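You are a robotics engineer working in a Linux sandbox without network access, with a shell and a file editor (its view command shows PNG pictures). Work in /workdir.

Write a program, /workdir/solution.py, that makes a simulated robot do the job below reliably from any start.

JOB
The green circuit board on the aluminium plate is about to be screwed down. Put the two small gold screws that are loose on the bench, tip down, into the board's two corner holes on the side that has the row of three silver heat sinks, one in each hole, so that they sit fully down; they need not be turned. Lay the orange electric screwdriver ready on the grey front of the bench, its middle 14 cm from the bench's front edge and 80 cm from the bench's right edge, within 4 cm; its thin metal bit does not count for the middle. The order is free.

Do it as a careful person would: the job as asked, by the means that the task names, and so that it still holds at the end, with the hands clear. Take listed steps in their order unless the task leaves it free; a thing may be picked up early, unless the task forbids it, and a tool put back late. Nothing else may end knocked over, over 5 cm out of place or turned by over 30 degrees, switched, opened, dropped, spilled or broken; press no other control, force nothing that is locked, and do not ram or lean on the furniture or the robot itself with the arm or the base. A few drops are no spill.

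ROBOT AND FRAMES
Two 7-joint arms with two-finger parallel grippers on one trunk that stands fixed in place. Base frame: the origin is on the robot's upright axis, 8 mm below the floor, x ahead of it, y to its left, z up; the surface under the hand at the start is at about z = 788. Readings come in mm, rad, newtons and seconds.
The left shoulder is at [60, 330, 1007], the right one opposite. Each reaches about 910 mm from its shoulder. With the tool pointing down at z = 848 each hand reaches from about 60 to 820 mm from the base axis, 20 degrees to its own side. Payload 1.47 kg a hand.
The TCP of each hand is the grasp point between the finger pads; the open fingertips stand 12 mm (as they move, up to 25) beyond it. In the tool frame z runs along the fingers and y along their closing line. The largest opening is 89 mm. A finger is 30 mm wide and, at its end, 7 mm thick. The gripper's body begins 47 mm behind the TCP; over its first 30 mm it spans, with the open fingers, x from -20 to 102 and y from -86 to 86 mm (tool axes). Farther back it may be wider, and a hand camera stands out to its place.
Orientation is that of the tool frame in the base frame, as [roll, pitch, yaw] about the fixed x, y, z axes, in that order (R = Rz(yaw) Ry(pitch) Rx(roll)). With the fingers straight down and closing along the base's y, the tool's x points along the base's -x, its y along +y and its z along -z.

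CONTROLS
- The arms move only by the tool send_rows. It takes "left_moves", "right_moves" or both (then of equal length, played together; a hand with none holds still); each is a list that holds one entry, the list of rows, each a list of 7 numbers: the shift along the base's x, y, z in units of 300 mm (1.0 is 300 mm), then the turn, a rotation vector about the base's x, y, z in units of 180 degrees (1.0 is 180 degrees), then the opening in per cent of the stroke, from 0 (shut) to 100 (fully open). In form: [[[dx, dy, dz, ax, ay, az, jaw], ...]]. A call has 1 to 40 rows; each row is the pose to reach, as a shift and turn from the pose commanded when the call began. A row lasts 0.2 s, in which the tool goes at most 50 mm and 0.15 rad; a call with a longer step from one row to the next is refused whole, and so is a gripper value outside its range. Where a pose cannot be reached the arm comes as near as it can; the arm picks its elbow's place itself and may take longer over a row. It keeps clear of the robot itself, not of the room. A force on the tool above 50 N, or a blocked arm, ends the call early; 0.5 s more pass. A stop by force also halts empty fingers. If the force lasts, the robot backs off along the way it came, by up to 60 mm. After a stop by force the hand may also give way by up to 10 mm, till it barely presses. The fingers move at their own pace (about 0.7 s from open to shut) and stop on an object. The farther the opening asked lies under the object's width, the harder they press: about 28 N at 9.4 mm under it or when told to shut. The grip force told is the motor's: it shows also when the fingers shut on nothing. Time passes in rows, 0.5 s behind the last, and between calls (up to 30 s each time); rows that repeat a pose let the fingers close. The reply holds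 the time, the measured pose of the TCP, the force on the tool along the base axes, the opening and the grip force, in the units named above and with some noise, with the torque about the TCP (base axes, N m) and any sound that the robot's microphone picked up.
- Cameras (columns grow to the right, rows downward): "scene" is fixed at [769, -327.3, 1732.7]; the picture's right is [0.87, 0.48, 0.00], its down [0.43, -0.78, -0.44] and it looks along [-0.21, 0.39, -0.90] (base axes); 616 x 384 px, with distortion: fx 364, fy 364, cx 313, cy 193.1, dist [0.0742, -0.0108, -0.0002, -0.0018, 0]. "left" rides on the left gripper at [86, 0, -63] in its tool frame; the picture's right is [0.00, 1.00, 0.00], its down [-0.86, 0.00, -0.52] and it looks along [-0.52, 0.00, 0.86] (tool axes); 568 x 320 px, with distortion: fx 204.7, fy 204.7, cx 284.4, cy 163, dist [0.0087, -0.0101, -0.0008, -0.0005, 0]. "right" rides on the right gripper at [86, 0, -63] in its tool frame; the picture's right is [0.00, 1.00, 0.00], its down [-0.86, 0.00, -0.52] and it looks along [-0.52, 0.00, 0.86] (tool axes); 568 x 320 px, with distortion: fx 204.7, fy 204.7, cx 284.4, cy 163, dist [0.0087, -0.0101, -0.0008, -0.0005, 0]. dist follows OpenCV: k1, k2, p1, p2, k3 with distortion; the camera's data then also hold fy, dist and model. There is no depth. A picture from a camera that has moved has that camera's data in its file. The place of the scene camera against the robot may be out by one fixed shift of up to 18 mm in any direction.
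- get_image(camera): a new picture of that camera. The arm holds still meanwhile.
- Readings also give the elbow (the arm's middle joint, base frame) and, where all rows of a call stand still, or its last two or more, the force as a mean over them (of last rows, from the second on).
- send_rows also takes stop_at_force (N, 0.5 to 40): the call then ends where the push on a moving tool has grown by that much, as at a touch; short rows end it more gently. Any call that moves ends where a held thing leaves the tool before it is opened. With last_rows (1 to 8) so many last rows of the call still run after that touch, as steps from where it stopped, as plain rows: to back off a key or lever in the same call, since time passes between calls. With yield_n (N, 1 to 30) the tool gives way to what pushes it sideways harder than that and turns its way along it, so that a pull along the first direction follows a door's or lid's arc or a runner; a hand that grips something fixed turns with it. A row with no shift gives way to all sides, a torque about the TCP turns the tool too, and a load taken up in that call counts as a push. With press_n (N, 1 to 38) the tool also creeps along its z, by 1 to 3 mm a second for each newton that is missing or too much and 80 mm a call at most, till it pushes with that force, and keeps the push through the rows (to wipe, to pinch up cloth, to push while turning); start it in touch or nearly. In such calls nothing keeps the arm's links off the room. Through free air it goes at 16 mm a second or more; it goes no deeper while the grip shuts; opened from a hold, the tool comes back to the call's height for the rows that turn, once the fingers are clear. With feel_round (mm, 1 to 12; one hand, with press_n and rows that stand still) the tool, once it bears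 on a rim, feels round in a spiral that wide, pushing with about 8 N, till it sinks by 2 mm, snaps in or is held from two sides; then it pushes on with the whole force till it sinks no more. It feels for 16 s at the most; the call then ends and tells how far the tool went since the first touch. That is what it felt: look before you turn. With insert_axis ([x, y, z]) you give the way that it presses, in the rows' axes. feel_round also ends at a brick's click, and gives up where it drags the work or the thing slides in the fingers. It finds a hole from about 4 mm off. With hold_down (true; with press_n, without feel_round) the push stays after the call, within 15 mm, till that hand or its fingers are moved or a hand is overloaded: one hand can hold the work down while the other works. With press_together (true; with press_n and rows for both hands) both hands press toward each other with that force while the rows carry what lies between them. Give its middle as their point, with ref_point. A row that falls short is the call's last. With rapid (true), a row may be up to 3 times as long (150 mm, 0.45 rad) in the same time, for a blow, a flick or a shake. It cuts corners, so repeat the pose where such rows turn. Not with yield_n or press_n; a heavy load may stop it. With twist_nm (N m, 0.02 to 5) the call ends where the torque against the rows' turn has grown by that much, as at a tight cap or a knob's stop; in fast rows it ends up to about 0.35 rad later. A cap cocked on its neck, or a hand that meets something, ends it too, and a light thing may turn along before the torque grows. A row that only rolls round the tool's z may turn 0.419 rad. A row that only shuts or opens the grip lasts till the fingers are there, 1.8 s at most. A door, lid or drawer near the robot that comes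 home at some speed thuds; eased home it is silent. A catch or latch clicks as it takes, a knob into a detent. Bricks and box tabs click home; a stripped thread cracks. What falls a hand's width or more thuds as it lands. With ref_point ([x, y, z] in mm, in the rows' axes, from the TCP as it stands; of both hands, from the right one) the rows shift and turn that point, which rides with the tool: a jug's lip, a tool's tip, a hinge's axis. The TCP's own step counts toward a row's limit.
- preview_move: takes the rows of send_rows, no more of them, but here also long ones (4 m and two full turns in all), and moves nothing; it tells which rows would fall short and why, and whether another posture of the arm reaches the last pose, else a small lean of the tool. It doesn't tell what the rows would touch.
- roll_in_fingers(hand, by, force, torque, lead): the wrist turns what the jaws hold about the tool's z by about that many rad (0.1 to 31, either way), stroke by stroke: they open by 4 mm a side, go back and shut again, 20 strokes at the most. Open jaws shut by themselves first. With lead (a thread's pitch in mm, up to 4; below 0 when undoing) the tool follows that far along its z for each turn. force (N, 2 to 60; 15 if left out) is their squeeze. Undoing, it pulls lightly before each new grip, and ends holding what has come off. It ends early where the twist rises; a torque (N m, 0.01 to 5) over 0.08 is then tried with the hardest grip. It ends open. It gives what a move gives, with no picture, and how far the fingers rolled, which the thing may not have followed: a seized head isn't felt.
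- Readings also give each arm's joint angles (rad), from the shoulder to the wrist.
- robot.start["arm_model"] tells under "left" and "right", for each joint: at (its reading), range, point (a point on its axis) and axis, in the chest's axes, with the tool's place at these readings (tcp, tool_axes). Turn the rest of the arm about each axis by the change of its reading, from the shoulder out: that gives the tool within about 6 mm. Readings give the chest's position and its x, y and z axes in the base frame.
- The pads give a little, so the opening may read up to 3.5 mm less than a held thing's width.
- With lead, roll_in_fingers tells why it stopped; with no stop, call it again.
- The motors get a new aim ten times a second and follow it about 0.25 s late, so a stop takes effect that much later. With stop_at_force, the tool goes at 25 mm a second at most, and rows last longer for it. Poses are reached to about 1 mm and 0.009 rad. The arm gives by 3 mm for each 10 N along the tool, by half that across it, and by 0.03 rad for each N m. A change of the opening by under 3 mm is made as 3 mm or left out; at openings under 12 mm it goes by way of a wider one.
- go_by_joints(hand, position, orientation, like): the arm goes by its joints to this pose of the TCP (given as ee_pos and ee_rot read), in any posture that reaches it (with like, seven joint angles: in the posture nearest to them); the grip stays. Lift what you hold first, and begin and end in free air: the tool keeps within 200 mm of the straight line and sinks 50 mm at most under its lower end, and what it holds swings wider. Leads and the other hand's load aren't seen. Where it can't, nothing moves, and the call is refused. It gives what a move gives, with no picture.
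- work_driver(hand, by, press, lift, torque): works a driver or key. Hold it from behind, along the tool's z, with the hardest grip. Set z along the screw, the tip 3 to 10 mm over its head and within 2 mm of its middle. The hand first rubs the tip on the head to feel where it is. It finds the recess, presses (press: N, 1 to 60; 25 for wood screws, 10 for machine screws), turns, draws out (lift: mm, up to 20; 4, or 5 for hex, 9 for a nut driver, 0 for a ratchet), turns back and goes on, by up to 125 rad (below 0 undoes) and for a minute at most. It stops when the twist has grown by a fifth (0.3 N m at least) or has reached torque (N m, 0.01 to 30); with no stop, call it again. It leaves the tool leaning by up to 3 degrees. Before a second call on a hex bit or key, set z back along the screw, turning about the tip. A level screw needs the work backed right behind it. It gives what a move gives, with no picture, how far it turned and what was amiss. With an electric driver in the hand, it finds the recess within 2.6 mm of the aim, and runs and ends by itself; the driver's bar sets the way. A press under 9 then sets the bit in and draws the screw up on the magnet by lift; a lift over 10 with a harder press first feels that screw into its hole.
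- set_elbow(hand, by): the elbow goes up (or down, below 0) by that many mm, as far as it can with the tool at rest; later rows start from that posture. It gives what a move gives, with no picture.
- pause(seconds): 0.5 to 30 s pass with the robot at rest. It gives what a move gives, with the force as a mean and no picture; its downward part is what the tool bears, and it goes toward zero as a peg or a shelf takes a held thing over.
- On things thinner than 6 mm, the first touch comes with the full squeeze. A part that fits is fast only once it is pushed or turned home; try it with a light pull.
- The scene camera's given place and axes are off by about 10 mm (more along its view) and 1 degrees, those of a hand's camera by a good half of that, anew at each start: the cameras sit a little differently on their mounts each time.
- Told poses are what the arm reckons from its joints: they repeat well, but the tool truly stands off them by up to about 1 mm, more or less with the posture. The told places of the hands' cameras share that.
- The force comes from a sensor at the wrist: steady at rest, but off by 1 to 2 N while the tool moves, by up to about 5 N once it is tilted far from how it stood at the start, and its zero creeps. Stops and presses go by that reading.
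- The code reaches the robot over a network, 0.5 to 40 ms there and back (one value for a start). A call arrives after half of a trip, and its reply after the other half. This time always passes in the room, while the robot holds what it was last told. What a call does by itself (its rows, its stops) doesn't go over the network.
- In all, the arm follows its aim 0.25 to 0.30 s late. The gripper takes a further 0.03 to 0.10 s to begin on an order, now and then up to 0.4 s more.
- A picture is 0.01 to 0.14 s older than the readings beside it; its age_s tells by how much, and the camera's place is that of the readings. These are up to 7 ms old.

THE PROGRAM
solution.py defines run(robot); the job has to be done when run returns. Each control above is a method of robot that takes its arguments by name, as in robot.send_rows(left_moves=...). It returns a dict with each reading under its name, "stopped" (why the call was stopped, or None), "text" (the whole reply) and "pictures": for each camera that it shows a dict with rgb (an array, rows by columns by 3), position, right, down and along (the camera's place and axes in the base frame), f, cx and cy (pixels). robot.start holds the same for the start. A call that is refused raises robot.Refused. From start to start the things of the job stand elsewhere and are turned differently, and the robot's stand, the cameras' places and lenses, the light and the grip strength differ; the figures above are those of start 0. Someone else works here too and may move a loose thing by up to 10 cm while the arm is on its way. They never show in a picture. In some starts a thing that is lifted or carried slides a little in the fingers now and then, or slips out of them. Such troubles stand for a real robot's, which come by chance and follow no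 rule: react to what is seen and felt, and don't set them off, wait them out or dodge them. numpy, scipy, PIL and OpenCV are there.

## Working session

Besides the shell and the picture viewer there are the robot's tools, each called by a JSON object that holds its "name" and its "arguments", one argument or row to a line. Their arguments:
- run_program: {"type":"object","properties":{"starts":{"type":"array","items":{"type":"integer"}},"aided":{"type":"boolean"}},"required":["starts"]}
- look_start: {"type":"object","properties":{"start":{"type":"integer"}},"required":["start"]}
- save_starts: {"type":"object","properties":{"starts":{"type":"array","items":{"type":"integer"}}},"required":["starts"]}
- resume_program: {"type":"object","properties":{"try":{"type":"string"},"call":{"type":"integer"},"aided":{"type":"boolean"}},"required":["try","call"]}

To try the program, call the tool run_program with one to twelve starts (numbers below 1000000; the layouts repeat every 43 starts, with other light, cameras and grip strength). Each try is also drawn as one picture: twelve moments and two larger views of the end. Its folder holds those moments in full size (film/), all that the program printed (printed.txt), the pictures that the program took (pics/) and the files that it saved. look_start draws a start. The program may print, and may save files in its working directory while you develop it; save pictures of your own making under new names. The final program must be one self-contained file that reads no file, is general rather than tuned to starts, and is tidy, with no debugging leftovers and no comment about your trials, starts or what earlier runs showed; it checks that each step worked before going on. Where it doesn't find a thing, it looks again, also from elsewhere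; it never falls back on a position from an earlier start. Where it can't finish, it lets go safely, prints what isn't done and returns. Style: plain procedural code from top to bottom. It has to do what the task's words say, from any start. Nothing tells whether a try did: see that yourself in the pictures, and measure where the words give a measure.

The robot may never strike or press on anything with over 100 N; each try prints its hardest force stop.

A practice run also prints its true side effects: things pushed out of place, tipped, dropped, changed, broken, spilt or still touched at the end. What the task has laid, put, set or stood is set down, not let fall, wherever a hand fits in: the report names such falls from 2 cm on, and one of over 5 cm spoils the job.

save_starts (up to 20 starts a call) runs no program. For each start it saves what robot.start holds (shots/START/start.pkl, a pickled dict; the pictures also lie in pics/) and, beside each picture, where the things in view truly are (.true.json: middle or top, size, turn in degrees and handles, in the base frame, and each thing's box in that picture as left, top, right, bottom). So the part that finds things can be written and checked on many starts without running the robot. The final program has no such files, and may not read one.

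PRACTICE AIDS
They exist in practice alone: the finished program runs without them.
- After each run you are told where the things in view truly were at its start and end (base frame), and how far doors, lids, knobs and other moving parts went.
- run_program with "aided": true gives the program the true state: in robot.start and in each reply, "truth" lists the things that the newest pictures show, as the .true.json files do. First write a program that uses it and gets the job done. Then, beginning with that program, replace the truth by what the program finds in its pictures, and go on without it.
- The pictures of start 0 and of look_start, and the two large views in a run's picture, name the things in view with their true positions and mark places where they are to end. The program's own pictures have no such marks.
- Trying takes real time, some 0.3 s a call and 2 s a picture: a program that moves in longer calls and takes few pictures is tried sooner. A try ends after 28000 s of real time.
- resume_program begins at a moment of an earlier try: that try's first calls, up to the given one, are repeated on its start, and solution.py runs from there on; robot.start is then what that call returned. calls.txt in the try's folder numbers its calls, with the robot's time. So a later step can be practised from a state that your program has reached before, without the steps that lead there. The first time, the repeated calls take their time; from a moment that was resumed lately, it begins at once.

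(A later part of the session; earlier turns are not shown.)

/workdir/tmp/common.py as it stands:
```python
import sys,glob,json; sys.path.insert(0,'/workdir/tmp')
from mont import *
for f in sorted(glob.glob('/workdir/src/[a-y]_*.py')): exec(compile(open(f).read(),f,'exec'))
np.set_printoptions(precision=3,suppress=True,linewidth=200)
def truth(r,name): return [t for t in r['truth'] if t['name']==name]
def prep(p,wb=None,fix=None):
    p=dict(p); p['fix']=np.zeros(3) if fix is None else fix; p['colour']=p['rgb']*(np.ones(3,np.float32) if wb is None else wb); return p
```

```bash
cd /workdir && for f in tmp/ins.py tmp/rel.py tmp/seat.py tmp/sum.py; do echo "== $f"; head -40 $f; done; for d in runs/020_start0 runs/022_start16 runs/024_start16; do echo "== $d"; head -c 1800 $d/printed.txt; done
```

```text
== tmp/ins.py
exec(open('/workdir/tmp/common.py').read())
np.set_printoptions(precision=1)
def tp(l,h):
    r=l['last']; return np.array(r[h+'_ee_pos']),Rotation.from_euler('xyz',r[h+'_ee_rot']).as_matrix()
def scr(l,P):
    t=[t for t in l['r'].get('truth',[]) if t['name']=='board screw' and np.linalg.norm(t['centre']-P)<70]
    return (np.array(t[0]['centre']),t[0]['tilt']) if t else (np.full(3,np.nan),-1)
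D=[]
for d in sorted(glob.glob(f'/workdir/runs/{sys.argv[1]}_start*'),key=lambda d:int(d.split('start')[1])):
    L,ST=pickle.load(open(d+'/log.pkl','rb'))
    T=[t for l in L if l['name']=='get_image' for t in l['r']['truth'] if t['name'].startswith('near ')]
    for end,args,res in ST.get('insert_screw',[]):
        h,hole,axes,held=args[:4]
        H=min((np.array(t['top']) for t in T),key=lambda p:np.linalg.norm(p-hole))
        ii=[i for i in range(end) if L[i]['name']=='get_image'][-6:]
        P,R=tp(L[ii[2]],h); s0,t0=scr(L[ii[2]],P); s1,t1=scr(L[ii[4]],P)
        hv=np.nanmean([(scr(L[i],tp(L[i],h)[0])[0]-tp(L[i],h)[0])@tp(L[i],h)[1] for i in ii[:3]],0)
        print(d.split('start')[1],h[0],'lean %.2f'%np.arccos(-axes[2,2]),'holeerr',hole-H,'helderr',(hv-held),'pos',(P+R@held-hole),'before',s0-H,t0,'after',s1-H,t1,'seen',res)
        D.append((d,h,hole,axes,held,ii,H,s1,t1))
pickle.dump(D,open('/workdir/tmp/ins.pkl','wb'))
== tmp/rel.py
import sys,glob,pickle,numpy as np
from scipy.spatial.transform import Rotation
np.set_printoptions(precision=1,suppress=True,linewidth=220)
for p in sys.argv[1:]:
  for d in sorted(glob.glob(f'/workdir/runs/{p}_start*')):
    X=pickle.load(open(d+'/log.pkl','rb')); L=X[0] if isinstance(X,tuple) else X
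    H={}
    prev={}
    for i,l in enumerate(L):
        r=l.get('r')
        if not r: continue
        for t in r.get('truth',[]):
            if 'screw hole' in t['name']: H[t['name']]=np.array(t['top'])
        if l['name']=='get_image': continue
        for h in('left','right'):
            w=r[h+'_width']
            if h in prev and 6<prev[h][h+'_width']<8 and w>9:
                q=prev[h]; P=np.array(q[h+'_ee_pos']); R=Rotation.from_euler('xyz',q[h+'_ee_rot']).as_matrix(); Q=P+R@[-10,0,24.7]
                n,hh=min(H.items(),key=lambda e:np.linalg.norm(e[1]-Q))
                def S(r):
                    T=[t for t in r.get('truth',[]) if t['name']=='board screw' and np.linalg.norm(t['centre']-Q)<80]
                    if not T: return None
                    t=min(T,key=lambda t:np.linalg.norm(t['centre']-Q)); return (t['centre']-hh).astype(int).tolist(),t['tilt'],int(t['yaw'])
                after=[S(x['r']) for x in L[i:i+9] if 'r' in x]
                a=[x for k,x in enumerate(after) if k==0 or x!=after[k-1]]
                print(d[14:],i,h[0],n[5],'Fz',q[h+'_force'][2],S(q),'->',*a[:3])
            prev[h]=r
== tmp/seat.py
exec(open('/workdir/tmp/common.py').read())
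np.set_printoptions(precision=1)
for run in sys.argv[1:]:
  for d in sorted(glob.glob(f'/workdir/runs/{run}_start*')):
    L,ST=pickle.load(open(d+'/log.pkl','rb'))
    for n,args,_ in ST.get('seat_screw',[]):
        hole=args[0]; h=hole.hand
        i=n-1
        while 'seat_screw' in L[i]['st']: i-=1
        z0=where(SimpleNamespace(now=L[i]['last']),h,PINCH)[2]
        out=f"{d.split('/')[-1][:3]}.{d.split('start')[1]:>3} {h[0]}{hole.side:+d} td{z0-hole.place[2]-RIM:+.1f}"
        cs=[k for k in range(i,n) if 'creep' in L[k]['st']]
        for k in cs[1:]+[cs[-1]+1]:
            r=L[k]['last']; P=where(SimpleNamespace(now=r),h,PINCH)-hole.place-RIM*UP
            T=L[k]['r']['truth']; H=[np.array(t['top']) for t in T if 'hole' in t['name'] and np.linalg.norm(t['top']-hole.place)<20]
            S=[t for t in T if t['name']=='board screw' and np.linalg.norm(t['centre']-hole.place)<60]
            s=f"z{(S[0]['centre']-H[0])[2]:+.0f}t{S[0]['tilt']:<2}" if S and H else 'gone'
            out+=f" | {P@-hole.axes[:,0]:+.1f} {P@hole.inward:+.1f} {P[2]:+.1f} w{r[h+'_width']}{'S' if r['stopped'] else ' '} {s}" if k in cs else f" | {s}"
        print(out)
== tmp/sum.py
exec(open('/workdir/tmp/common.py').read())
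np.set_printoptions(precision=1)
for d in sorted(glob.glob(f'/workdir/runs/{sys.argv[1]}_start*'),key=lambda d:int(d.split('start')[1])):
    L,ST=pickle.load(open(d+'/log.pkl','rb')); N=open(d+'/notes.txt').read().split('\n')
    T=[t for l in L if l['name']=='get_image' for t in l['r'].get('truth',[])]
    out=f"{d.split('start')[1]}: t={L[-1]['last']['time']:.0f}"
    if T:
        last=lambda n:[t for t in T if t['name']==n][-1]
        o=np.array(last('grey bench front')['top']); H=[np.array(last(f'near {c} screw hole')['top']) for c in('left','right')]
        q=H[1]-o; B=level_axes(np.arctan2(q[1],q[0])-np.arctan2(-231,239))
        for h in H:
            s=[t for t in T if t['name']=='board screw' and np.linalg.norm(t['centre']-h)<40]
            out+=f" {(s[-1]['centre']-h).astype(int)}t{s[-1]['tilt']}" if s else ' none'
        dr=last('electric screwdriver'); out+=f" drv {((dr['centre']-o)@B-[0,-280,22]).round().astype(int)}t{dr['tilt']}"
        if 'find_driver_place' in ST: out+=f" goal {((ST['find_driver_place'][0][2][0]-o)@B-[0,-280,22]).round().astype(int)[:2]}"
    out+=f" slide {[round(float(r[2]),1) for r in ST.get('see_slide',[])]} feel {[round(float(r[2]),1) for r in ST.get('feel_head',[])]} seats {len(ST.get('seat_screw',[]))}"
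    print(' '.join(out.split()).replace('[ ','[').replace(', ',','))
    for n in N:
        if 'TROUBLE' in n or 'Error' in n: print('    ',n[:170])
== runs/020_start0
== runs/022_start16
== runs/024_start16
```

{"name": "run_program", "arguments": {
  "starts": [32,33,34,35,36,37,38,39,40,41,42]
}}

```text
start 32: the program ran to its end; ended at 365 s after 259 calls; force stops 0; side effects: none; picture: runs/052_start32/film.png
truly, at the start (base frame, mm): board screw middle [391.0, 291.0, 787.0], turned -90.0 degrees; near left screw hole top [583.0, 198.0, 797.0], turned -90.0 degrees; board screw middle [390.0, 121.0, 787.0], turned -90.0 degrees; near right screw hole top [591.0, 31.0, 797.0], turned -90.0 degrees; electric screwdriver middle [575.0, -242.0, 810.0], turned -96.0 degrees; grey bench front top [351.0, 261.0, 788.0], turned -90.0 degrees; torque ring middle [582.0, -142.0, 810.0], turned to -0.0 degrees (shut -60.0, open 60.0); screwdriver bit middle [587.0, -100.0, 810.0], turned to -0.0 degrees (shut 0.0, open 360.0); direction switch middle [572.0, -238.0, 834.0], slid to 0.0 (shut 0.0, open 9.0); screwdriver trigger middle [602.0, -198.0, 810.0], turned to -0.0 degrees (shut 0.0, open 6.0); air screwdriver bit middle [664.0, -109.0, 796.0], turned to 0.0 degrees (shut 0.0, open 360.0); power board middle [659.0, 118.0, 827.0], turned -87.0 degrees; bright blue parts bin middle [537.0, 505.0, 811.0], turned -92.0 degrees; aluminium chassis plate middle [679.0, 94.0, 835.0], turned -87.0 degrees; thermistor wire middle [735.0, 12.0, 844.0]; sensor lead middle [739.0, -69.0, 803.0]
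truly, at the end (base frame, mm): board screw middle [583.0, 198.0, 796.0], turned -97.0 degrees; near left screw hole top [583.0, 198.0, 797.0], turned -90.0 degrees; board screw middle [591.0, 31.0, 796.0], turned -94.0 degrees; near right screw hole top [591.0, 31.0, 797.0], turned -90.0 degrees; electric screwdriver middle [364.0, -9.0, 810.0], turned -90.0 degrees; grey bench front top [351.0, 261.0, 788.0], turned -90.0 degrees; bright blue parts bin middle [537.0, 505.0, 811.0], turned -92.0 degrees; dark blue parts bin middle [612.0, 498.0, 808.0], turned -92.0 degrees; screwdriver cord middle [606.0, -525.0, 793.0]; screwdriver bit middle [361.0, 134.0, 810.0], turned to 0.0 degrees (shut 0.0, open 360.0); torque ring middle [361.0, 93.0, 810.0], turned to -0.0 degrees (shut -60.0, open 60.0); dark green screw box middle [694.0, 473.0, 814.0], turned -92.0 degrees
truly, parts that move: torque ring turns from -60 (shut) to 60 (open) degrees: -0 at the start, -0 to -0 on the way, -0 at the end; screwdriver bit turns from 0 (shut) to 360 (open) degrees: -0 at the start, -0 to -0 on the way, 0 at the end; direction switch slides from 0 (shut) to 9 (open) mm: 0 at the start, 0 to 0 on the way, 0 at the end; screwdriver trigger turns from 0 (shut) to 6 (open) degrees: -0 at the start, -0 to -0 on the way, -0 at the end; air screwdriver bit turns from 0 (shut) to 360 (open) degrees: 0 at the start, 0 to 0 on the way, 0 at the end; air screwdriver lever turns from 0 (shut) to 6 (open) degrees: -0 at the start, -0 to -0 on the way, -0 at the end

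start 33: the program ran to its end; ended at 400 s after 291 calls; force stops 0; side effects: none; picture: runs/052_start33/film.png
truly, at the start (base frame, mm): near left screw hole top [719.0, 120.0, 782.0], turned -94.0 degrees; near right screw hole top [715.0, -47.0, 782.0], turned -94.0 degrees; electric screwdriver middle [583.0, -232.0, 794.0], turned -91.0 degrees; grey bench front top [492.0, 200.0, 772.0], turned -94.0 degrees; direction switch middle [580.0, -228.0, 818.0], slid to 0.0 (shut 0.0, open 9.0); torque ring middle [583.0, -131.0, 794.0], turned to -0.0 degrees (shut -60.0, open 60.0); screwdriver bit middle [584.0, -89.0, 794.0], turned to -0.0 degrees (shut 0.0, open 360.0); screwdriver trigger middle [606.0, -185.0, 794.0], turned to -0.0 degrees (shut 0.0, open 6.0); air screwdriver bit middle [778.0, -192.0, 781.0], turned to 0.0 degrees (shut 0.0, open 360.0)
truly, at the end (base frame, mm): board screw middle [719.0, 120.0, 781.0], turned -113.0 degrees; near left screw hole top [719.0, 120.0, 782.0], turned -94.0 degrees; board screw middle [715.0, -47.0, 781.0], turned -109.0 degrees; near right screw hole top [715.0, -47.0, 782.0], turned -94.0 degrees; electric screwdriver middle [485.0, -66.0, 794.0], turned -94.0 degrees; grey bench front top [492.0, 200.0, 772.0], turned -94.0 degrees; bright blue parts bin middle [695.0, 430.0, 795.0], turned -96.0 degrees
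truly, parts that move: direction switch slides from 0 (shut) to 9 (open) mm: 0 at the start, 0 to 0 on the way, 0 at the end; torque ring turns from -60 (shut) to 60 (open) degrees: -0 at the start, -0 to -0 on the way, 0 at the end; screwdriver bit turns from 0 (shut) to 360 (open) degrees: -0 at the start, -0 to -0 on the way, -0 at the end; screwdriver trigger turns from 0 (shut) to 6 (open) degrees: -0 at the start, -0 to -0 on the way, -0 at the end; air screwdriver bit turns from 0 (shut) to 360 (open) degrees: 0 at the start, 0 to 0 on the way, 0 at the end; air screwdriver lever turns from 0 (shut) to 6 (open) degrees: -0 at the start, -0 to -0 on the way, -0 at the end

start 34: the program ran to its end; ended at 466 s after 322 calls; force stops 0; side effects: none; picture: runs/052_start34/film.png
truly, at the start (base frame, mm): near left screw hole top [742.0, 167.0, 788.0], turned -96.0 degrees; near right screw hole top [733.0, 1.0, 788.0], turned -96.0 degrees; electric screwdriver middle [644.0, -257.0, 801.0], turned -124.0 degrees; grey bench front top [518.0, 254.0, 779.0], turned -96.0 degrees; screwdriver trigger middle [689.0, -230.0, 801.0], turned to -0.0 degrees (shut 0.0, open 6.0); torque ring middle [698.0, -172.0, 801.0], turned to -0.0 degrees (shut -60.0, open 60.0); screwdriver bit middle [721.0, -137.0, 801.0], turned to -0.0 degrees (shut 0.0, open 360.0)
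truly, at the end (base frame, mm): board screw middle [742.0, 168.0, 787.0], turned -94.0 degrees; near left screw hole top [742.0, 167.0, 788.0], turned -96.0 degrees; board screw middle [734.0, 1.0, 787.0], turned -126.0 degrees; near right screw hole top [733.0, 1.0, 788.0], turned -96.0 degrees; electric screwdriver middle [498.0, -14.0, 801.0], turned -96.0 degrees; grey bench front top [518.0, 254.0, 779.0], turned -96.0 degrees; screwdriver bit middle [510.0, 128.0, 801.0], turned to -0.0 degrees (shut 0.0, open 360.0)
truly, parts that move: screwdriver trigger turns from 0 (shut) to 6 (open) degrees: -0 at the start, -0 to -0 on the way, -0 at the end; torque ring turns from -60 (shut) to 60 (open) degrees: -0 at the start, -0 to -0 on the way, 0 at the end; screwdriver bit turns from 0 (shut) to 360 (open) degrees: -0 at the start, -0 to -0 on the way, -0 at the end; direction switch slides from 0 (shut) to 9 (open) mm: 0 at the start, 0 to 0 on the way, 0 at the end; air screwdriver bit turns from 0 (shut) to 360 (open) degrees: 0 at the start, 0 to 0 on the way, 0 at the end; air screwdriver lever turns from 0 (shut) to 6 (open) degrees: -0 at the start, -0 to -0 on the way, -0 at the end

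start 35: the program ran to its end; ended at 363 s after 265 calls; force stops 0; side effects: none; picture: runs/052_start35/film.png
truly, at the start (base frame, mm): near left screw hole top [700.0, 176.0, 796.0], turned -94.0 degrees; near right screw hole top [697.0, 9.0, 796.0], turned -94.0 degrees; electric screwdriver middle [592.0, -138.0, 808.0], turned -100.0 degrees; grey bench front top [474.0, 255.0, 786.0], turned -94.0 degrees; direction switch middle [589.0, -134.0, 832.0], slid to 0.0 (shut 0.0, open 9.0); torque ring middle [607.0, -38.0, 808.0], turned to -0.0 degrees (shut -60.0, open 60.0); screwdriver trigger middle [622.0, -96.0, 808.0], turned to -0.0 degrees (shut 0.0, open 6.0); screwdriver bit middle [614.0, 3.0, 808.0], turned to -0.0 degrees (shut 0.0, open 360.0)
truly, at the end (base frame, mm): board screw middle [700.0, 175.0, 795.0], turned -97.0 degrees; near left screw hole top [700.0, 176.0, 796.0], turned -94.0 degrees; board screw middle [697.0, 8.0, 795.0], turned -95.0 degrees; near right screw hole top [697.0, 9.0, 796.0], turned -94.0 degrees; electric screwdriver middle [462.0, -16.0, 808.0], turned -94.0 degrees; grey bench front top [474.0, 255.0, 786.0], turned -94.0 degrees; screwdriver bit middle [469.0, 126.0, 808.0], turned to -0.0 degrees (shut 0.0, open 360.0); bright blue parts bin middle [677.0, 485.0, 809.0], turned -96.0 degrees
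truly, parts that move: direction switch slides from 0 (shut) to 9 (open) mm: 0 at the start, 0 to 0 on the way, 0 at the end; torque ring turns from -60 (shut) to 60 (open) degrees: -0 at the start, -0 to -0 on the way, 0 at the end; screwdriver trigger turns from 0 (shut) to 6 (open) degrees: -0 at the start, -0 to -0 on the way, -0 at the end; screwdriver bit turns from 0 (shut) to 360 (open) degrees: -0 at the start, -0 to -0 on the way, -0 at the end; air screwdriver bit turns from 0 (shut) to 360 (open) degrees: 0 at the start, 0 to 0 on the way, 0 at the end

start 36: the program ran to its end; ended at 358 s after 263 calls; force stops 0; side effects: none; picture: runs/052_start36/film.png
truly, at the start (base frame, mm): board screw middle [418.0, 271.0, 770.0], turned -85.0 degrees; near left screw hole top [618.0, 197.0, 781.0], turned -85.0 degrees; board screw middle [434.0, 101.0, 770.0], turned -85.0 degrees; near right screw hole top [642.0, 31.0, 781.0], turned -85.0 degrees; electric screwdriver middle [573.0, -202.0, 794.0], turned -179.0 degrees; grey bench front top [381.0, 237.0, 772.0], turned -85.0 degrees; direction switch middle [577.0, -199.0, 818.0], slid to 0.0 (shut 0.0, open 9.0); screwdriver trigger middle [620.0, -223.0, 794.0], turned to -0.0 degrees (shut 0.0, open 6.0); torque ring middle [674.0, -196.0, 794.0], turned to 0.0 degrees (shut -60.0, open 60.0); power board middle [702.0, 125.0, 811.0], turned -82.0 degrees; screwdriver bit middle [715.0, -195.0, 794.0], turned to -0.0 degrees (shut 0.0, open 360.0); air screwdriver bit middle [729.0, -101.0, 780.0], turned to 0.0 degrees (shut 0.0, open 360.0); bright blue parts bin middle [542.0, 498.0, 795.0], turned -87.0 degrees; aluminium chassis plate middle [724.0, 103.0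, 819.0], turned -82.0 degrees; dark blue parts bin middle [618.0, 499.0, 792.0], turned -86.0 degrees; thermistor wire middle [788.0, 27.0, 827.0]
truly, at the end (base frame, mm): board screw middle [618.0, 196.0, 780.0], turned -90.0 degrees; near left screw hole top [618.0, 197.0, 781.0], turned -85.0 degrees; board screw middle [642.0, 31.0, 780.0], turned -91.0 degrees; near right screw hole top [642.0, 31.0, 781.0], turned -85.0 degrees; electric screwdriver middle [421.0, -30.0, 794.0], turned -85.0 degrees; grey bench front top [381.0, 237.0, 772.0], turned -85.0 degrees; bright blue parts bin middle [542.0, 498.0, 795.0], turned -87.0 degrees; dark blue parts bin middle [618.0, 499.0, 792.0], turned -86.0 degrees; screwdriver bit middle [406.0, 111.0, 794.0], turned to -0.0 degrees (shut 0.0, open 360.0)
truly, parts that move: direction switch slides from 0 (shut) to 9 (open) mm: 0 at the start, 0 to 0 on the way, 0 at the end; screwdriver trigger turns from 0 (shut) to 6 (open) degrees: -0 at the start, -0 to -0 on the way, -0 at the end; torque ring turns from -60 (shut) to 60 (open) degrees: 0 at the start, 0 to 0 on the way, 0 at the end; screwdriver bit turns from 0 (shut) to 360 (open) degrees: -0 at the start, -0 to -0 on the way, -0 at the end; air screwdriver bit turns from 0 (shut) to 360 (open) degrees: 0 at the start, 0 to 0 on the way, 0 at the end

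start 37: the program ran to its end; ended at 371 s after 263 calls; force stops 0; side effects: none; picture: runs/052_start37/film.png
truly, at the start (base frame, mm): board screw middle [489.0, 218.0, 788.0], turned -93.0 degrees; near left screw hole top [675.0, 115.0, 799.0], turned -93.0 degrees; board screw middle [479.0, 49.0, 788.0], turned -93.0 degrees; near right screw hole top [674.0, -52.0, 799.0], turned -93.0 degrees; electric screwdriver middle [662.0, -327.0, 811.0], turned -130.0 degrees; grey bench front top [447.0, 191.0, 789.0], turned -93.0 degrees; direction switch middle [662.0, -322.0, 835.0], slid to 0.0 (shut 0.0, open 9.0); torque ring middle [724.0, -247.0, 811.0], turned to -0.0 degrees (shut -60.0, open 60.0); screwdriver trigger middle [709.0, -305.0, 811.0], turned to -0.0 degrees (shut 0.0, open 6.0); air screwdriver bit middle [739.0, -196.0, 798.0], turned to 0.0 degrees (shut 0.0, open 360.0); screwdriver bit middle [750.0, -215.0, 811.0], turned to -0.0 degrees (shut 0.0, open 360.0); aluminium chassis plate middle [765.0, 6.0, 837.0], turned -90.0 degrees; power board middle [747.0, 31.0, 829.0], turned -90.0 degrees; bright blue parts bin middle [647.0, 424.0, 812.0], turned -95.0 degrees; thermistor wire middle [817.0, -79.0, 845.0]; sensor lead middle [817.0, -160.0, 805.0]
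truly, at the end (base frame, mm): board screw middle [675.0, 115.0, 798.0], turned -109.0 degrees; near left screw hole top [675.0, 115.0, 799.0], turned -93.0 degrees; board screw middle [674.0, -52.0, 798.0], turned -91.0 degrees; near right screw hole top [674.0, -52.0, 799.0], turned -93.0 degrees; electric screwdriver middle [448.0, -78.0, 811.0], turned -94.0 degrees; grey bench front top [447.0, 191.0, 789.0], turned -93.0 degrees; bright blue parts bin middle [647.0, 424.0, 812.0], turned -95.0 degrees
truly, parts that move: direction switch slides from 0 (shut) to 9 (open) mm: 0 at the start, 0 to 0 on the way, 0 at the end; torque ring turns from -60 (shut) to 60 (open) degrees: -0 at the start, -0 to -0 on the way, 0 at the end; screwdriver trigger turns from 0 (shut) to 6 (open) degrees: -0 at the start, -0 to -0 on the way, -0 at the end; air screwdriver bit turns from 0 (shut) to 360 (open) degrees: 0 at the start, 0 to 0 on the way, 0 at the end; screwdriver bit turns from 0 (shut) to 360 (open) degrees: -0 at the start, -0 to -0 on the way, -0 at the end; air screwdriver lever turns from 0 (shut) to 6 (open) degrees: -0 at the start, -0 to -0 on the way, -0 at the end

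start 38: the program ran to its end; ended at 398 s after 290 calls; force stops 0; side effects: none; picture: runs/052_start38/film.png
truly, at the start (base frame, mm): board screw middle [437.0, 250.0, 788.0], turned -84.0 degrees; near left screw hole top [638.0, 179.0, 799.0], turned -84.0 degrees; board screw middle [456.0, 81.0, 788.0], turned -84.0 degrees; near right screw hole top [665.0, 14.0, 799.0], turned -84.0 degrees; electric screwdriver middle [648.0, -227.0, 811.0], turned -148.0 degrees; grey bench front top [401.0, 216.0, 789.0], turned -84.0 degrees; direction switch middle [650.0, -222.0, 836.0], slid to 0.0 (shut 0.0, open 9.0); screwdriver trigger middle [700.0, -220.0, 811.0], turned to -0.0 degrees (shut 0.0, open 6.0); torque ring middle [732.0, -170.0, 811.0], turned to 0.0 degrees (shut -60.0, open 60.0); air screwdriver bit middle [754.0, -116.0, 798.0], turned to 0.0 degrees (shut 0.0, open 360.0); screwdriver bit middle [767.0, -148.0, 811.0], turned to -0.0 degrees (shut 0.0, open 360.0); aluminium chassis plate middle [746.0, 87.0, 837.0], turned -81.0 degrees; power board middle [723.0, 108.0, 829.0], turned -81.0 degrees; thermistor wire middle [811.0, 12.0, 845.0]; bright blue parts bin middle [558.0, 479.0, 812.0], turned -86.0 degrees; sensor lead middle [824.0, -64.0, 805.0]
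truly, at the end (base frame, mm): board screw middle [639.0, 179.0, 798.0], turned -101.0 degrees; near left screw hole top [638.0, 179.0, 799.0], turned -84.0 degrees; board screw middle [666.0, 14.0, 798.0], turned -102.0 degrees; near right screw hole top [665.0, 14.0, 799.0], turned -84.0 degrees; electric screwdriver middle [442.0, -52.0, 811.0], turned -84.0 degrees; grey bench front top [401.0, 216.0, 789.0], turned -84.0 degrees; bright blue parts bin middle [558.0, 479.0, 812.0], turned -86.0 degrees; dark blue parts bin middle [634.0, 481.0, 809.0], turned -85.0 degrees; screwdriver bit middle [424.0, 90.0, 811.0], turned to 0.0 degrees (shut 0.0, open 360.0)
truly, parts that move: direction switch slides from 0 (shut) to 9 (open) mm: 0 at the start, 0 to 0 on the way, 0 at the end; screwdriver trigger turns from 0 (shut) to 6 (open) degrees: -0 at the start, -0 to -0 on the way, -0 at the end; torque ring turns from -60 (shut) to 60 (open) degrees: 0 at the start, 0 to 0 on the way, -0 at the end; air screwdriver bit turns from 0 (shut) to 360 (open) degrees: 0 at the start, 0 to 0 on the way, 0 at the end; screwdriver bit turns from 0 (shut) to 360 (open) degrees: -0 at the start, -0 to -0 on the way, 0 at the end; air screwdriver lever turns from 0 (shut) to 6 (open) degrees: -0 at the start, -0 to -0 on the way, -0 at the end

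start 39: the program ran to its end; ended at 414 s after 300 calls; force stops 0; side effects: none; picture: runs/052_start39/film.png
truly, at the start (base frame, mm): board screw middle [469.0, 278.0, 771.0], turned -89.0 degrees; near left screw hole top [662.0, 189.0, 781.0], turned -89.0 degrees; near right screw hole top [673.0, 22.0, 781.0], turned -89.0 degrees; electric screwdriver middle [609.0, -246.0, 794.0], turned -92.0 degrees; grey bench front top [429.0, 247.0, 772.0], turned -89.0 degrees; direction switch middle [606.0, -242.0, 818.0], slid to 0.0 (shut 0.0, open 9.0); torque ring middle [609.0, -145.0, 794.0], turned to -0.0 degrees (shut -60.0, open 60.0); screwdriver bit middle [610.0, -104.0, 794.0], turned to -0.0 degrees (shut 0.0, open 360.0); screwdriver trigger middle [632.0, -200.0, 794.0], turned to -0.0 degrees (shut 0.0, open 6.0); air screwdriver bit middle [749.0, -117.0, 780.0], turned to 0.0 degrees (shut 0.0, open 360.0); aluminium chassis plate middle [760.0, 87.0, 820.0], turned -86.0 degrees
truly, at the end (base frame, mm): board screw middle [663.0, 189.0, 781.0], turned -90.0 degrees; near left screw hole top [662.0, 189.0, 781.0], turned -89.0 degrees; board screw middle [674.0, 22.0, 781.0], turned -77.0 degrees; near right screw hole top [673.0, 22.0, 781.0], turned -89.0 degrees; electric screwdriver middle [445.0, -22.0, 794.0], turned -89.0 degrees; grey bench front top [429.0, 247.0, 772.0], turned -89.0 degrees; bright blue parts bin middle [611.0, 495.0, 795.0], turned -91.0 degrees; screwdriver bit middle [440.0, 120.0, 794.0], turned to 0.0 degrees (shut 0.0, open 360.0); dark blue parts bin middle [686.0, 490.0, 792.0], turned -91.0 degrees
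truly, parts that move: direction switch slides from 0 (shut) to 9 (open) mm: 0 at the start, 0 to 0 on the way, 0 at the end; torque ring turns from -60 (shut) to 60 (open) degrees: -0 at the start, -0 to -0 on the way, -0 at the end; screwdriver bit turns from 0 (shut) to 360 (open) degrees: -0 at the start, -0 to -0 on the way, 0 at the end; screwdriver trigger turns from 0 (shut) to 6 (open) degrees: -0 at the start, -0 to -0 on the way, -0 at the end; air screwdriver bit turns from 0 (shut) to 360 (open) degrees: 0 at the start, 0 to 0 on the way, 0 at the end; air screwdriver lever turns from 0 (shut) to 6 (open) degrees: -0 at the start, -0 to -0 on the way, -0 at the end

start 40: the program ran to its end; ended at 480 s after 346 calls; force stops 0; side effects: none; picture: runs/052_start40/film.png
truly, at the start (base frame, mm): near left screw hole top [697.0, 212.0, 790.0], turned -88.0 degrees; near right screw hole top [711.0, 46.0, 790.0], turned -88.0 degrees; electric screwdriver middle [686.0, -221.0, 802.0], turned -42.0 degrees; grey bench front top [463.0, 268.0, 780.0], turned -88.0 degrees; screwdriver bit middle [578.0, -128.0, 802.0], turned to -0.0 degrees (shut 0.0, open 360.0); torque ring middle [609.0, -156.0, 802.0], turned to -0.0 degrees (shut -60.0, open 60.0); power board middle [776.0, 135.0, 820.0], turned -85.0 degrees; bright blue parts bin middle [642.0, 518.0, 803.0], turned -90.0 degrees; screwdriver trigger middle [666.0, -173.0, 802.0], turned to -0.0 degrees (shut 0.0, open 6.0); direction switch middle [681.0, -221.0, 826.0], slid to 0.0 (shut 0.0, open 9.0); aluminium chassis plate middle [797.0, 112.0, 828.0], turned -85.0 degrees; dark blue parts bin middle [717.0, 514.0, 800.0], turned -90.0 degrees; thermistor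 wire middle [856.0, 32.0, 836.0]
truly, at the end (base frame, mm): board screw middle [697.0, 213.0, 789.0], turned -98.0 degrees; near left screw hole top [697.0, 212.0, 790.0], turned -88.0 degrees; board screw middle [711.0, 46.0, 789.0], turned -89.0 degrees; near right screw hole top [711.0, 46.0, 790.0], turned -88.0 degrees; electric screwdriver middle [482.0, -4.0, 802.0], turned -87.0 degrees; grey bench front top [463.0, 268.0, 780.0], turned -88.0 degrees; bright blue parts bin middle [642.0, 518.0, 803.0], turned -90.0 degrees; screwdriver bit middle [471.0, 137.0, 802.0], turned to -0.0 degrees (shut 0.0, open 360.0)
truly, parts that move: screwdriver bit turns from 0 (shut) to 360 (open) degrees: -0 at the start, -0 to -0 on the way, -0 at the end; torque ring turns from -60 (shut) to 60 (open) degrees: -0 at the start, -0 to -0 on the way, 0 at the end; screwdriver trigger turns from 0 (shut) to 6 (open) degrees: -0 at the start, -0 to -0 on the way, -0 at the end; direction switch slides from 0 (shut) to 9 (open) mm: 0 at the start, 0 to 0 on the way, 0 at the end; air screwdriver bit turns from 0 (shut) to 360 (open) degrees: 0 at the start, 0 to 0 on the way, 0 at the end; air screwdriver lever turns from 0 (shut) to 6 (open) degrees: -0 at the start, -0 to -0 on the way, -0 at the end

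start 41: the program ran to its end; ended at 347 s after 252 calls; force stops 0; side effects: none; picture: runs/052_start41/film.png
truly, at the start (base frame, mm): board screw middle [412.0, 221.0, 774.0], turned -89.0 degrees; near left screw hole top [605.0, 132.0, 784.0], turned -89.0 degrees; board screw middle [414.0, 52.0, 774.0], turned -89.0 degrees; near right screw hole top [616.0, -35.0, 784.0], turned -89.0 degrees; electric screwdriver middle [544.0, -310.0, 797.0], turned -122.0 degrees; grey bench front top [372.0, 191.0, 775.0], turned -89.0 degrees; direction switch middle [543.0, -305.0, 821.0], slid to 0.0 (shut 0.0, open 9.0); torque ring middle [595.0, -223.0, 797.0], turned to -0.0 degrees (shut -60.0, open 60.0); screwdriver trigger middle [588.0, -282.0, 797.0], turned to -0.0 degrees (shut 0.0, open 6.0); screwdriver bit middle [617.0, -188.0, 797.0], turned to -0.0 degrees (shut 0.0, open 360.0); power board middle [683.0, 53.0, 814.0], turned -86.0 degrees; air screwdriver bit middle [692.0, -174.0, 783.0], turned to 0.0 degrees (shut 0.0, open 360.0); bright blue parts bin middle [555.0, 438.0, 798.0], turned -91.0 degrees; aluminium chassis plate middle [703.0, 30.0, 822.0], turned -86.0 degrees; dark blue parts bin middle [630.0, 433.0, 795.0], turned -91.0 degrees; thermistor wire middle [761.0, -51.0, 831.0]
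truly, at the end (base frame, mm): board screw middle [605.0, 131.0, 783.0], turned -84.0 degrees; near left screw hole top [605.0, 132.0, 784.0], turned -89.0 degrees; board screw middle [616.0, -35.0, 783.0], turned -106.0 degrees; near right screw hole top [616.0, -35.0, 784.0], turned -89.0 degrees; electric screwdriver middle [393.0, -76.0, 797.0], turned -90.0 degrees; grey bench front top [372.0, 191.0, 775.0], turned -89.0 degrees; bright blue parts bin middle [555.0, 438.0, 798.0], turned -91.0 degrees; dark blue parts bin middle [630.0, 433.0, 795.0], turned -91.0 degrees; screwdriver cord middle [649.0, -589.0, 780.0]
truly, parts that move: direction switch slides from 0 (shut) to 9 (open) mm: 0 at the start, 0 to 0 on the way, 0 at the end; torque ring turns from -60 (shut) to 60 (open) degrees: -0 at the start, -0 to -0 on the way, -0 at the end; screwdriver trigger turns from 0 (shut) to 6 (open) degrees: -0 at the start, -0 to -0 on the way, -0 at the end; screwdriver bit turns from 0 (shut) to 360 (open) degrees: -0 at the start, -0 to -0 on the way, 0 at the end; air screwdriver bit turns from 0 (shut) to 360 (open) degrees: 0 at the start, 0 to 0 on the way, 0 at the end; air screwdriver lever turns from 0 (shut) to 6 (open) degrees: -0 at the start, -0 to -0 on the way, -0 at the end

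start 42: the program ran to its end; ended at 352 s after 250 calls; force stops 0; side effects: none; picture: runs/052_start42/film.png
truly, at the start (base frame, mm): board screw middle [424.0, 248.0, 780.0], turned -88.0 degrees; near left screw hole top [619.0, 162.0, 791.0], turned -88.0 degrees; near right screw hole top [634.0, -4.0, 791.0], turned -88.0 degrees; electric screwdriver middle [545.0, -215.0, 804.0], turned -171.0 degrees; grey bench front top [385.0, 216.0, 782.0], turned -88.0 degrees; direction switch middle [549.0, -211.0, 828.0], slid to 0.0 (shut 0.0, open 9.0); screwdriver trigger middle [595.0, -229.0, 804.0], turned to -0.0 degrees (shut 0.0, open 6.0); torque ring middle [644.0, -196.0, 804.0], turned to 0.0 degrees (shut -60.0, open 60.0); screwdriver bit middle [685.0, -190.0, 804.0], turned to -0.0 degrees (shut 0.0, open 360.0); air screwdriver bit middle [713.0, -141.0, 790.0], turned to 0.0 degrees (shut 0.0, open 360.0); aluminium chassis plate middle [719.0, 63.0, 829.0], turned -85.0 degrees; power board middle [699.0, 85.0, 821.0], turned -85.0 degrees; thermistor wire middle [779.0, -17.0, 837.0]; bright blue parts bin middle [561.0, 467.0, 805.0], turned -90.0 degrees; sensor lead middle [786.0, -98.0, 797.0]; sensor lead middle [786.0, -94.0, 797.0]
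truly, at the end (base frame, mm): board screw middle [619.0, 162.0, 790.0], turned -93.0 degrees; near left screw hole top [619.0, 162.0, 791.0], turned -88.0 degrees; board screw middle [634.0, -4.0, 790.0], turned -101.0 degrees; near right screw hole top [634.0, -4.0, 791.0], turned -88.0 degrees; electric screwdriver middle [403.0, -54.0, 804.0], turned -88.0 degrees; grey bench front top [385.0, 216.0, 782.0], turned -88.0 degrees; bright blue parts bin middle [561.0, 467.0, 805.0], turned -90.0 degrees; dark blue parts bin middle [637.0, 464.0, 802.0], turned -89.0 degrees; screwdriver cord middle [667.0, -545.0, 787.0]; screwdriver bit middle [396.0, 89.0, 804.0], turned to -0.0 degrees (shut 0.0, open 360.0)
truly, parts that move: direction switch slides from 0 (shut) to 9 (open) mm: 0 at the start, 0 to 0 on the way, 0 at the end; screwdriver trigger turns from 0 (shut) to 6 (open) degrees: -0 at the start, -0 to -0 on the way, -0 at the end; torque ring turns from -60 (shut) to 60 (open) degrees: 0 at the start, 0 to 0 on the way, 0 at the end; screwdriver bit turns from 0 (shut) to 360 (open) degrees: -0 at the start, -0 to -0 on the way, -0 at the end; air screwdriver bit turns from 0 (shut) to 360 (open) degrees: 0 at the start, 0 to 0 on the way, 0 at the end
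```

```bash
cd /workdir && wc -c runs/052_start*/printed.txt | tail -1; cat tmp/closeups.py; python3 - <<'E'
import numpy as np,glob
D={32:((351,261),(591,31),(364,-9)),33:((492,200),(715,-47),(485,-66)),34:((518,254),(733,1),(498,-14)),35:((474,255),(697,9),(462,-16)),36:((381,237),(642,31),(421,-30)),37:((447,191),(674,-52),(448,-78)),38:((401,216),(665,14),(442,-52)),39:((429,247),(673,22),(445,-22)),40:((463,268),(711,46),(482,-4)),41:((372,191),(616,-35),(393,-76)),42:((385,216),(634,-4),(403,-54))}
for s,(o,h,d) in D.items():
    o,h,d=map(np.array,(o,h,d)); q=h-o; a=np.arctan2(q[1],q[0])-np.arctan2(-231,239)
    B=np.array([[np.cos(a),-np.sin(a)],[np.sin(a),np.cos(a)]])
    e=(d-o)@B-[0,-280]; print(s,e.round(),round(float(np.linalg.norm(e))),len(glob.glob(f'runs/052_start{s}/pics/*.png')))
E
```

```text
0 total
import sys,glob,json,cv2,numpy as np
run=sys.argv[1]; rows=[]; N=22
for s in sys.argv[2:]:
    ims=[]
    for f in sorted(glob.glob(f'/workdir/runs/{run}_start{s}/pics/*.png')):
        j=json.load(open(f[:-3]+'json'))
        if 'scene' in f or j['position'][2]>915 or abs(j['right'][1])<.93: continue
        im=cv2.resize(cv2.imread(f)[180:240,266:302],None,fx=2,fy=2,interpolation=cv2.INTER_CUBIC)
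        if (im[...,2].astype(int)-im[...,0]>90).mean()>.3: continue
        cv2.putText(im,(s+':' if not ims else '')+f.split('/')[-1][:3],(1,10),0,.35,(0,255,255)); ims.append(im)
    for k in range(0,len(ims),N):
        r=ims[k:k+N]; rows.append(np.hstack(r+[0*r[0]]*(N-len(r))))
cv2.imwrite('/workdir/tmp/m.png',np.vstack(rows))
32 [12. 10.] 15 46
33 [11. 14.] 18 47
34 [ 6. 11.] 13 49
35 [6. 9.] 11 49
36 [13. 10.] 17 45
37 [15. 11.] 19 46
38 [10.  9.] 13 49
39 [10. 11.] 14 50
40 [9. 7.] 11 55
41 [15. 13.] 20 45
42 [6. 9.] 11 44
```

View /workdir/runs/052_start40/film.png

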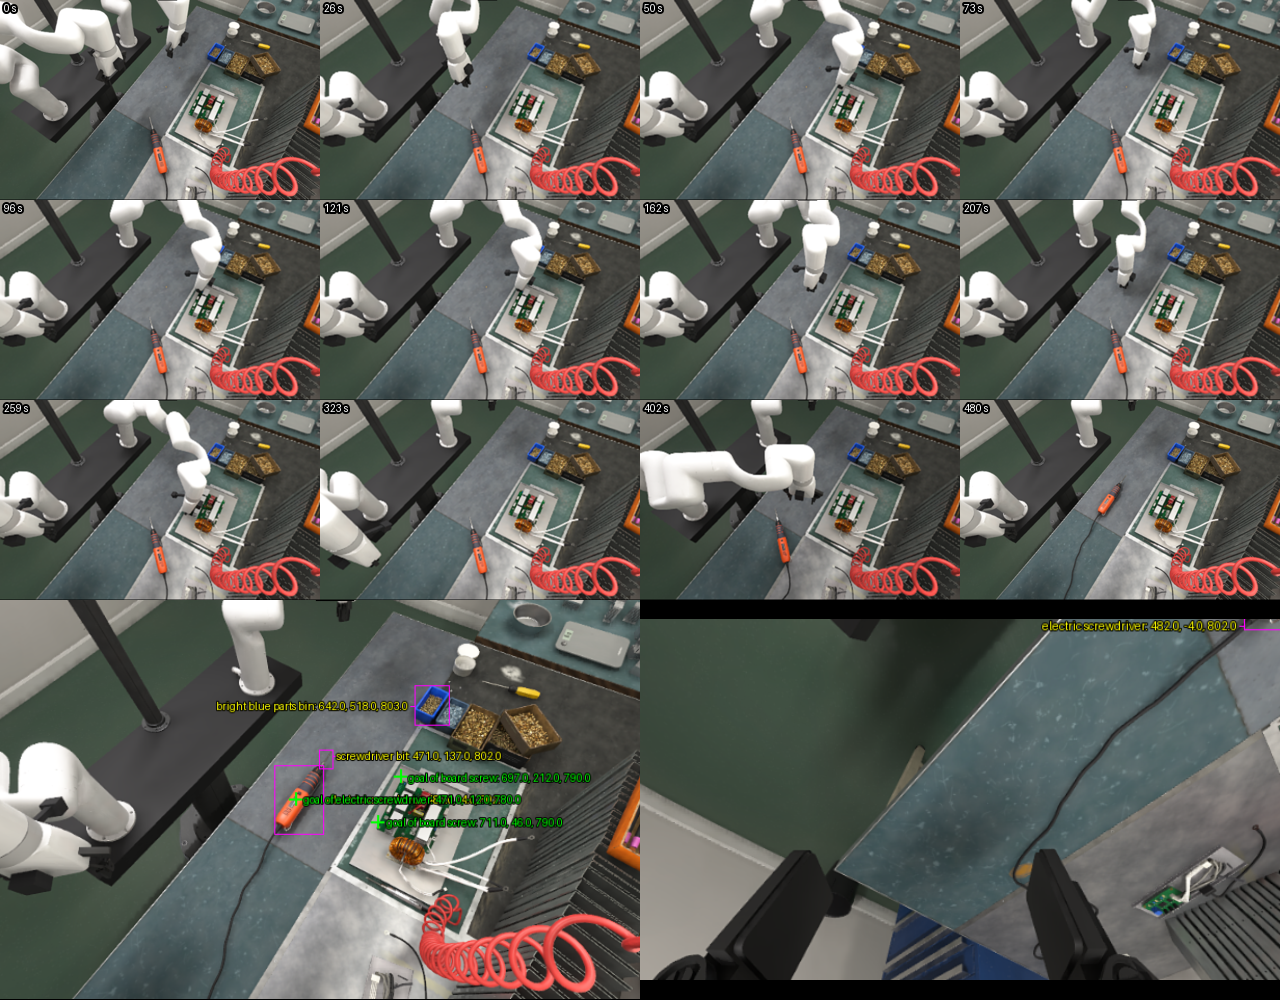

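```bash
cd /workdir && python3 tmp/closeups.py 052 32 33 34 35 36 37 38 39 40 41 42 && md5sum solution.py && head -5 runs/052_start34/calls.txt | cut -c1-300
```

```text
e85c9ab3495018e81109315f3f0468d2  solution.py
1 4.5 s go_by_joints
2 7.9 s go_by_joints
3 9.0 s pause
4 9.1 s get_image
5 10.6 s go_by_joints
```

View /workdir/tmp/m.png

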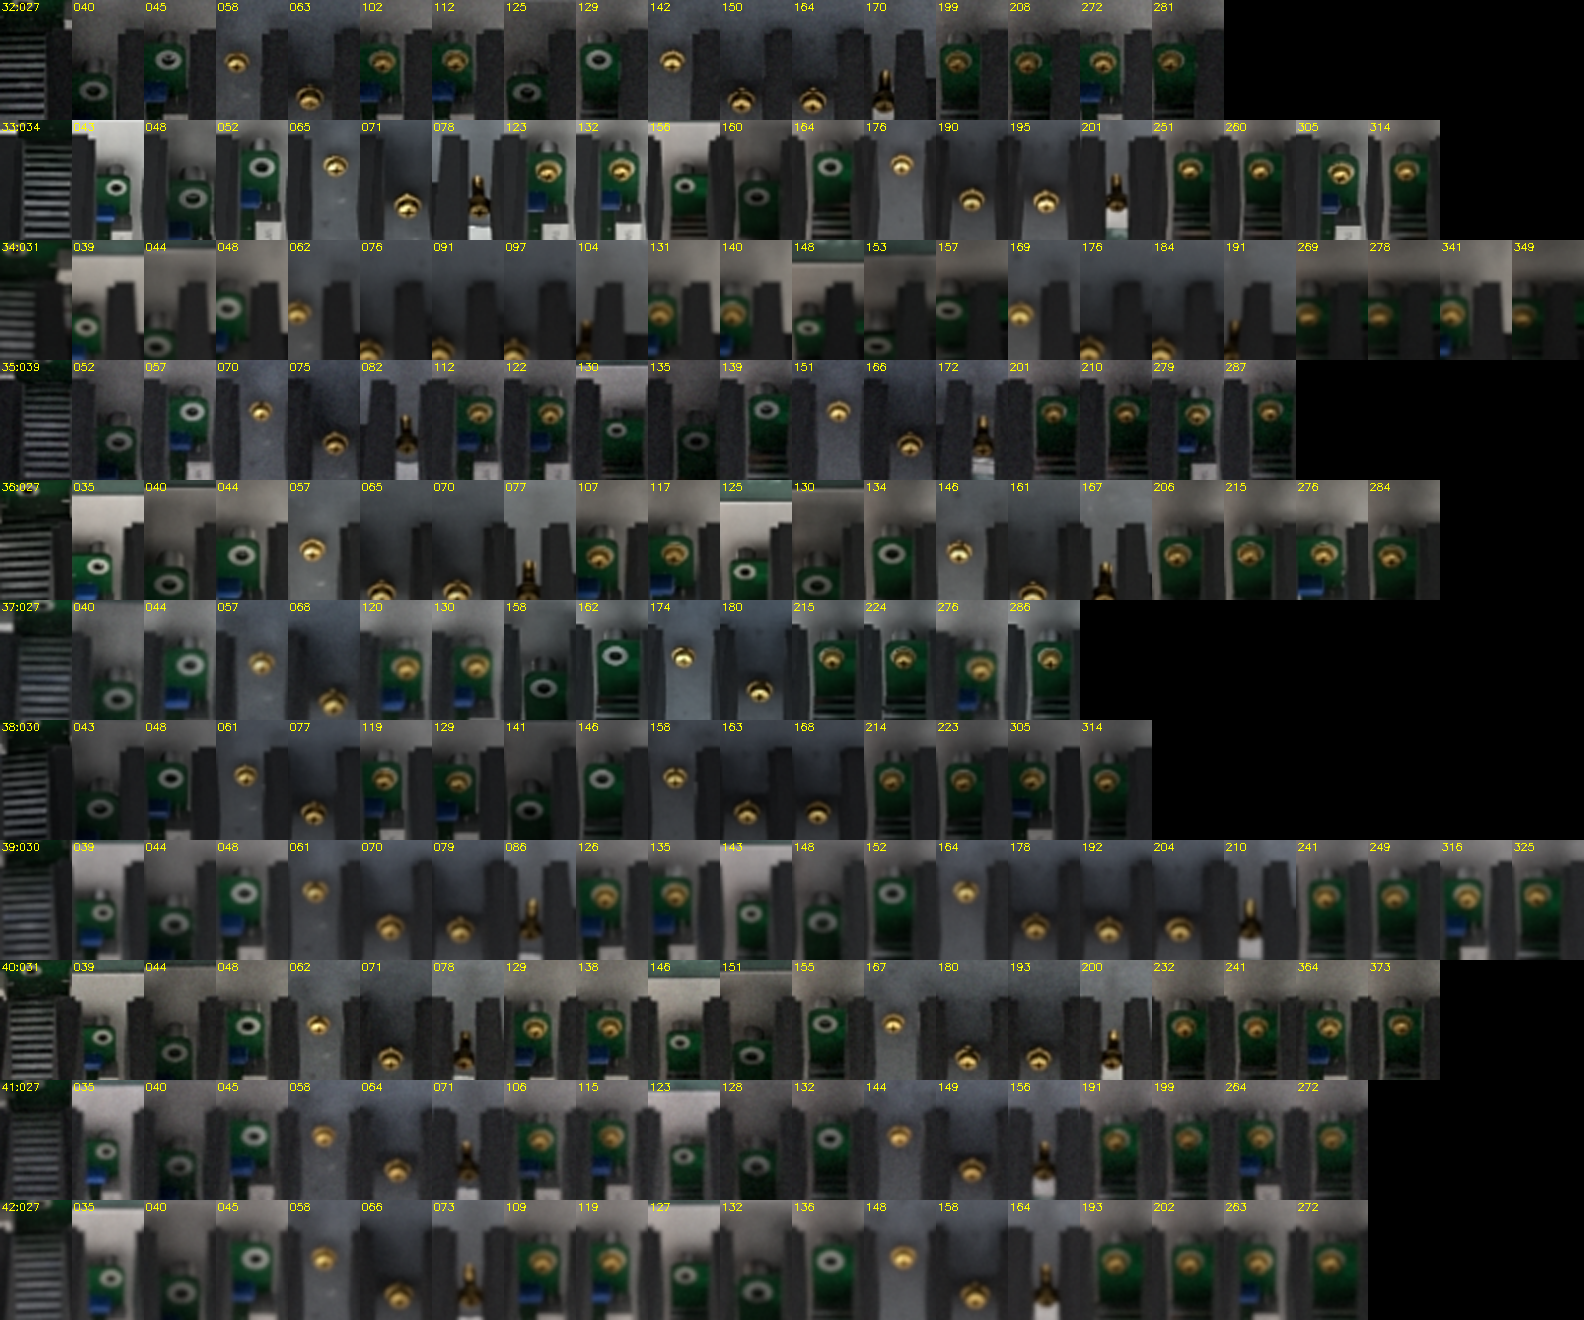

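```bash
cd /workdir && python3 - <<'E'
import glob,json,cv2,numpy as np
def drv(d):
    out=[]
    for f in sorted(glob.glob(d+'/pics/*right.png')):
        j=json.load(open(f[:-3]+'json')); im=cv2.imread(f).astype(int)
        o=((im[...,2]>1.5*im[...,1])&(im[...,1]>1.25*im[...,0])&(im[...,2]>70))[100:,230:340].mean()
        out.append((f,j,o))
    return out
for d in sorted(glob.glob('runs/05[12]_start*')):
    L=drv(d); print(d,[(f.split('/')[-1][:3],int(j['position'][2])) for f,j,o in L if o>0.2])
ims=[]
for s,a,b in((40,241,364),(38,223,305)):
    r=[]
    for f,j,o in drv(f'runs/052_start{s}'):
        n=int(f.split('/')[-1][:3])
        if a<n<b:
            im=cv2.resize(cv2.imread(f),(312,176),interpolation=cv2.INTER_AREA)
            cv2.putText(im,f"{s}:{n} {np.round(j['position']).astype(int)}",(2,12),0,.45,(0,255,255)); r.append(im)
    ims+=r+[0*r[0]]*(-len(r)%5)
cv2.imwrite('tmp/m1.png',np.vstack([np.hstack(ims[k:k+5]) for k in range(0,len(ims),5)]))
E
```

```text
runs/051_start20 []
runs/051_start21 [('296', 928)]
runs/051_start22 []
runs/051_start23 [('240', 934)]
runs/051_start24 []
runs/051_start25 []
runs/051_start26 [('396', 919)]
runs/051_start27 [('259', 923)]
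runs/051_start28 [('262', 917)]
runs/051_start29 [('251', 920), ('272', 920)]
runs/051_start30 [('303', 926)]
runs/051_start31 []
runs/052_start32 [('249', 934)]
runs/052_start33 [('282', 918)]
runs/052_start34 []
runs/052_start35 [('255', 931)]
runs/052_start36 [('253', 918)]
runs/052_start37 []
runs/052_start38 [('261', 935), ('282', 936)]
runs/052_start39 []
runs/052_start40 [('278', 926), ('300', 926), ('321', 925), ('342', 927)]
runs/052_start41 [('241', 921)]
runs/052_start42 [('240', 928)]
```

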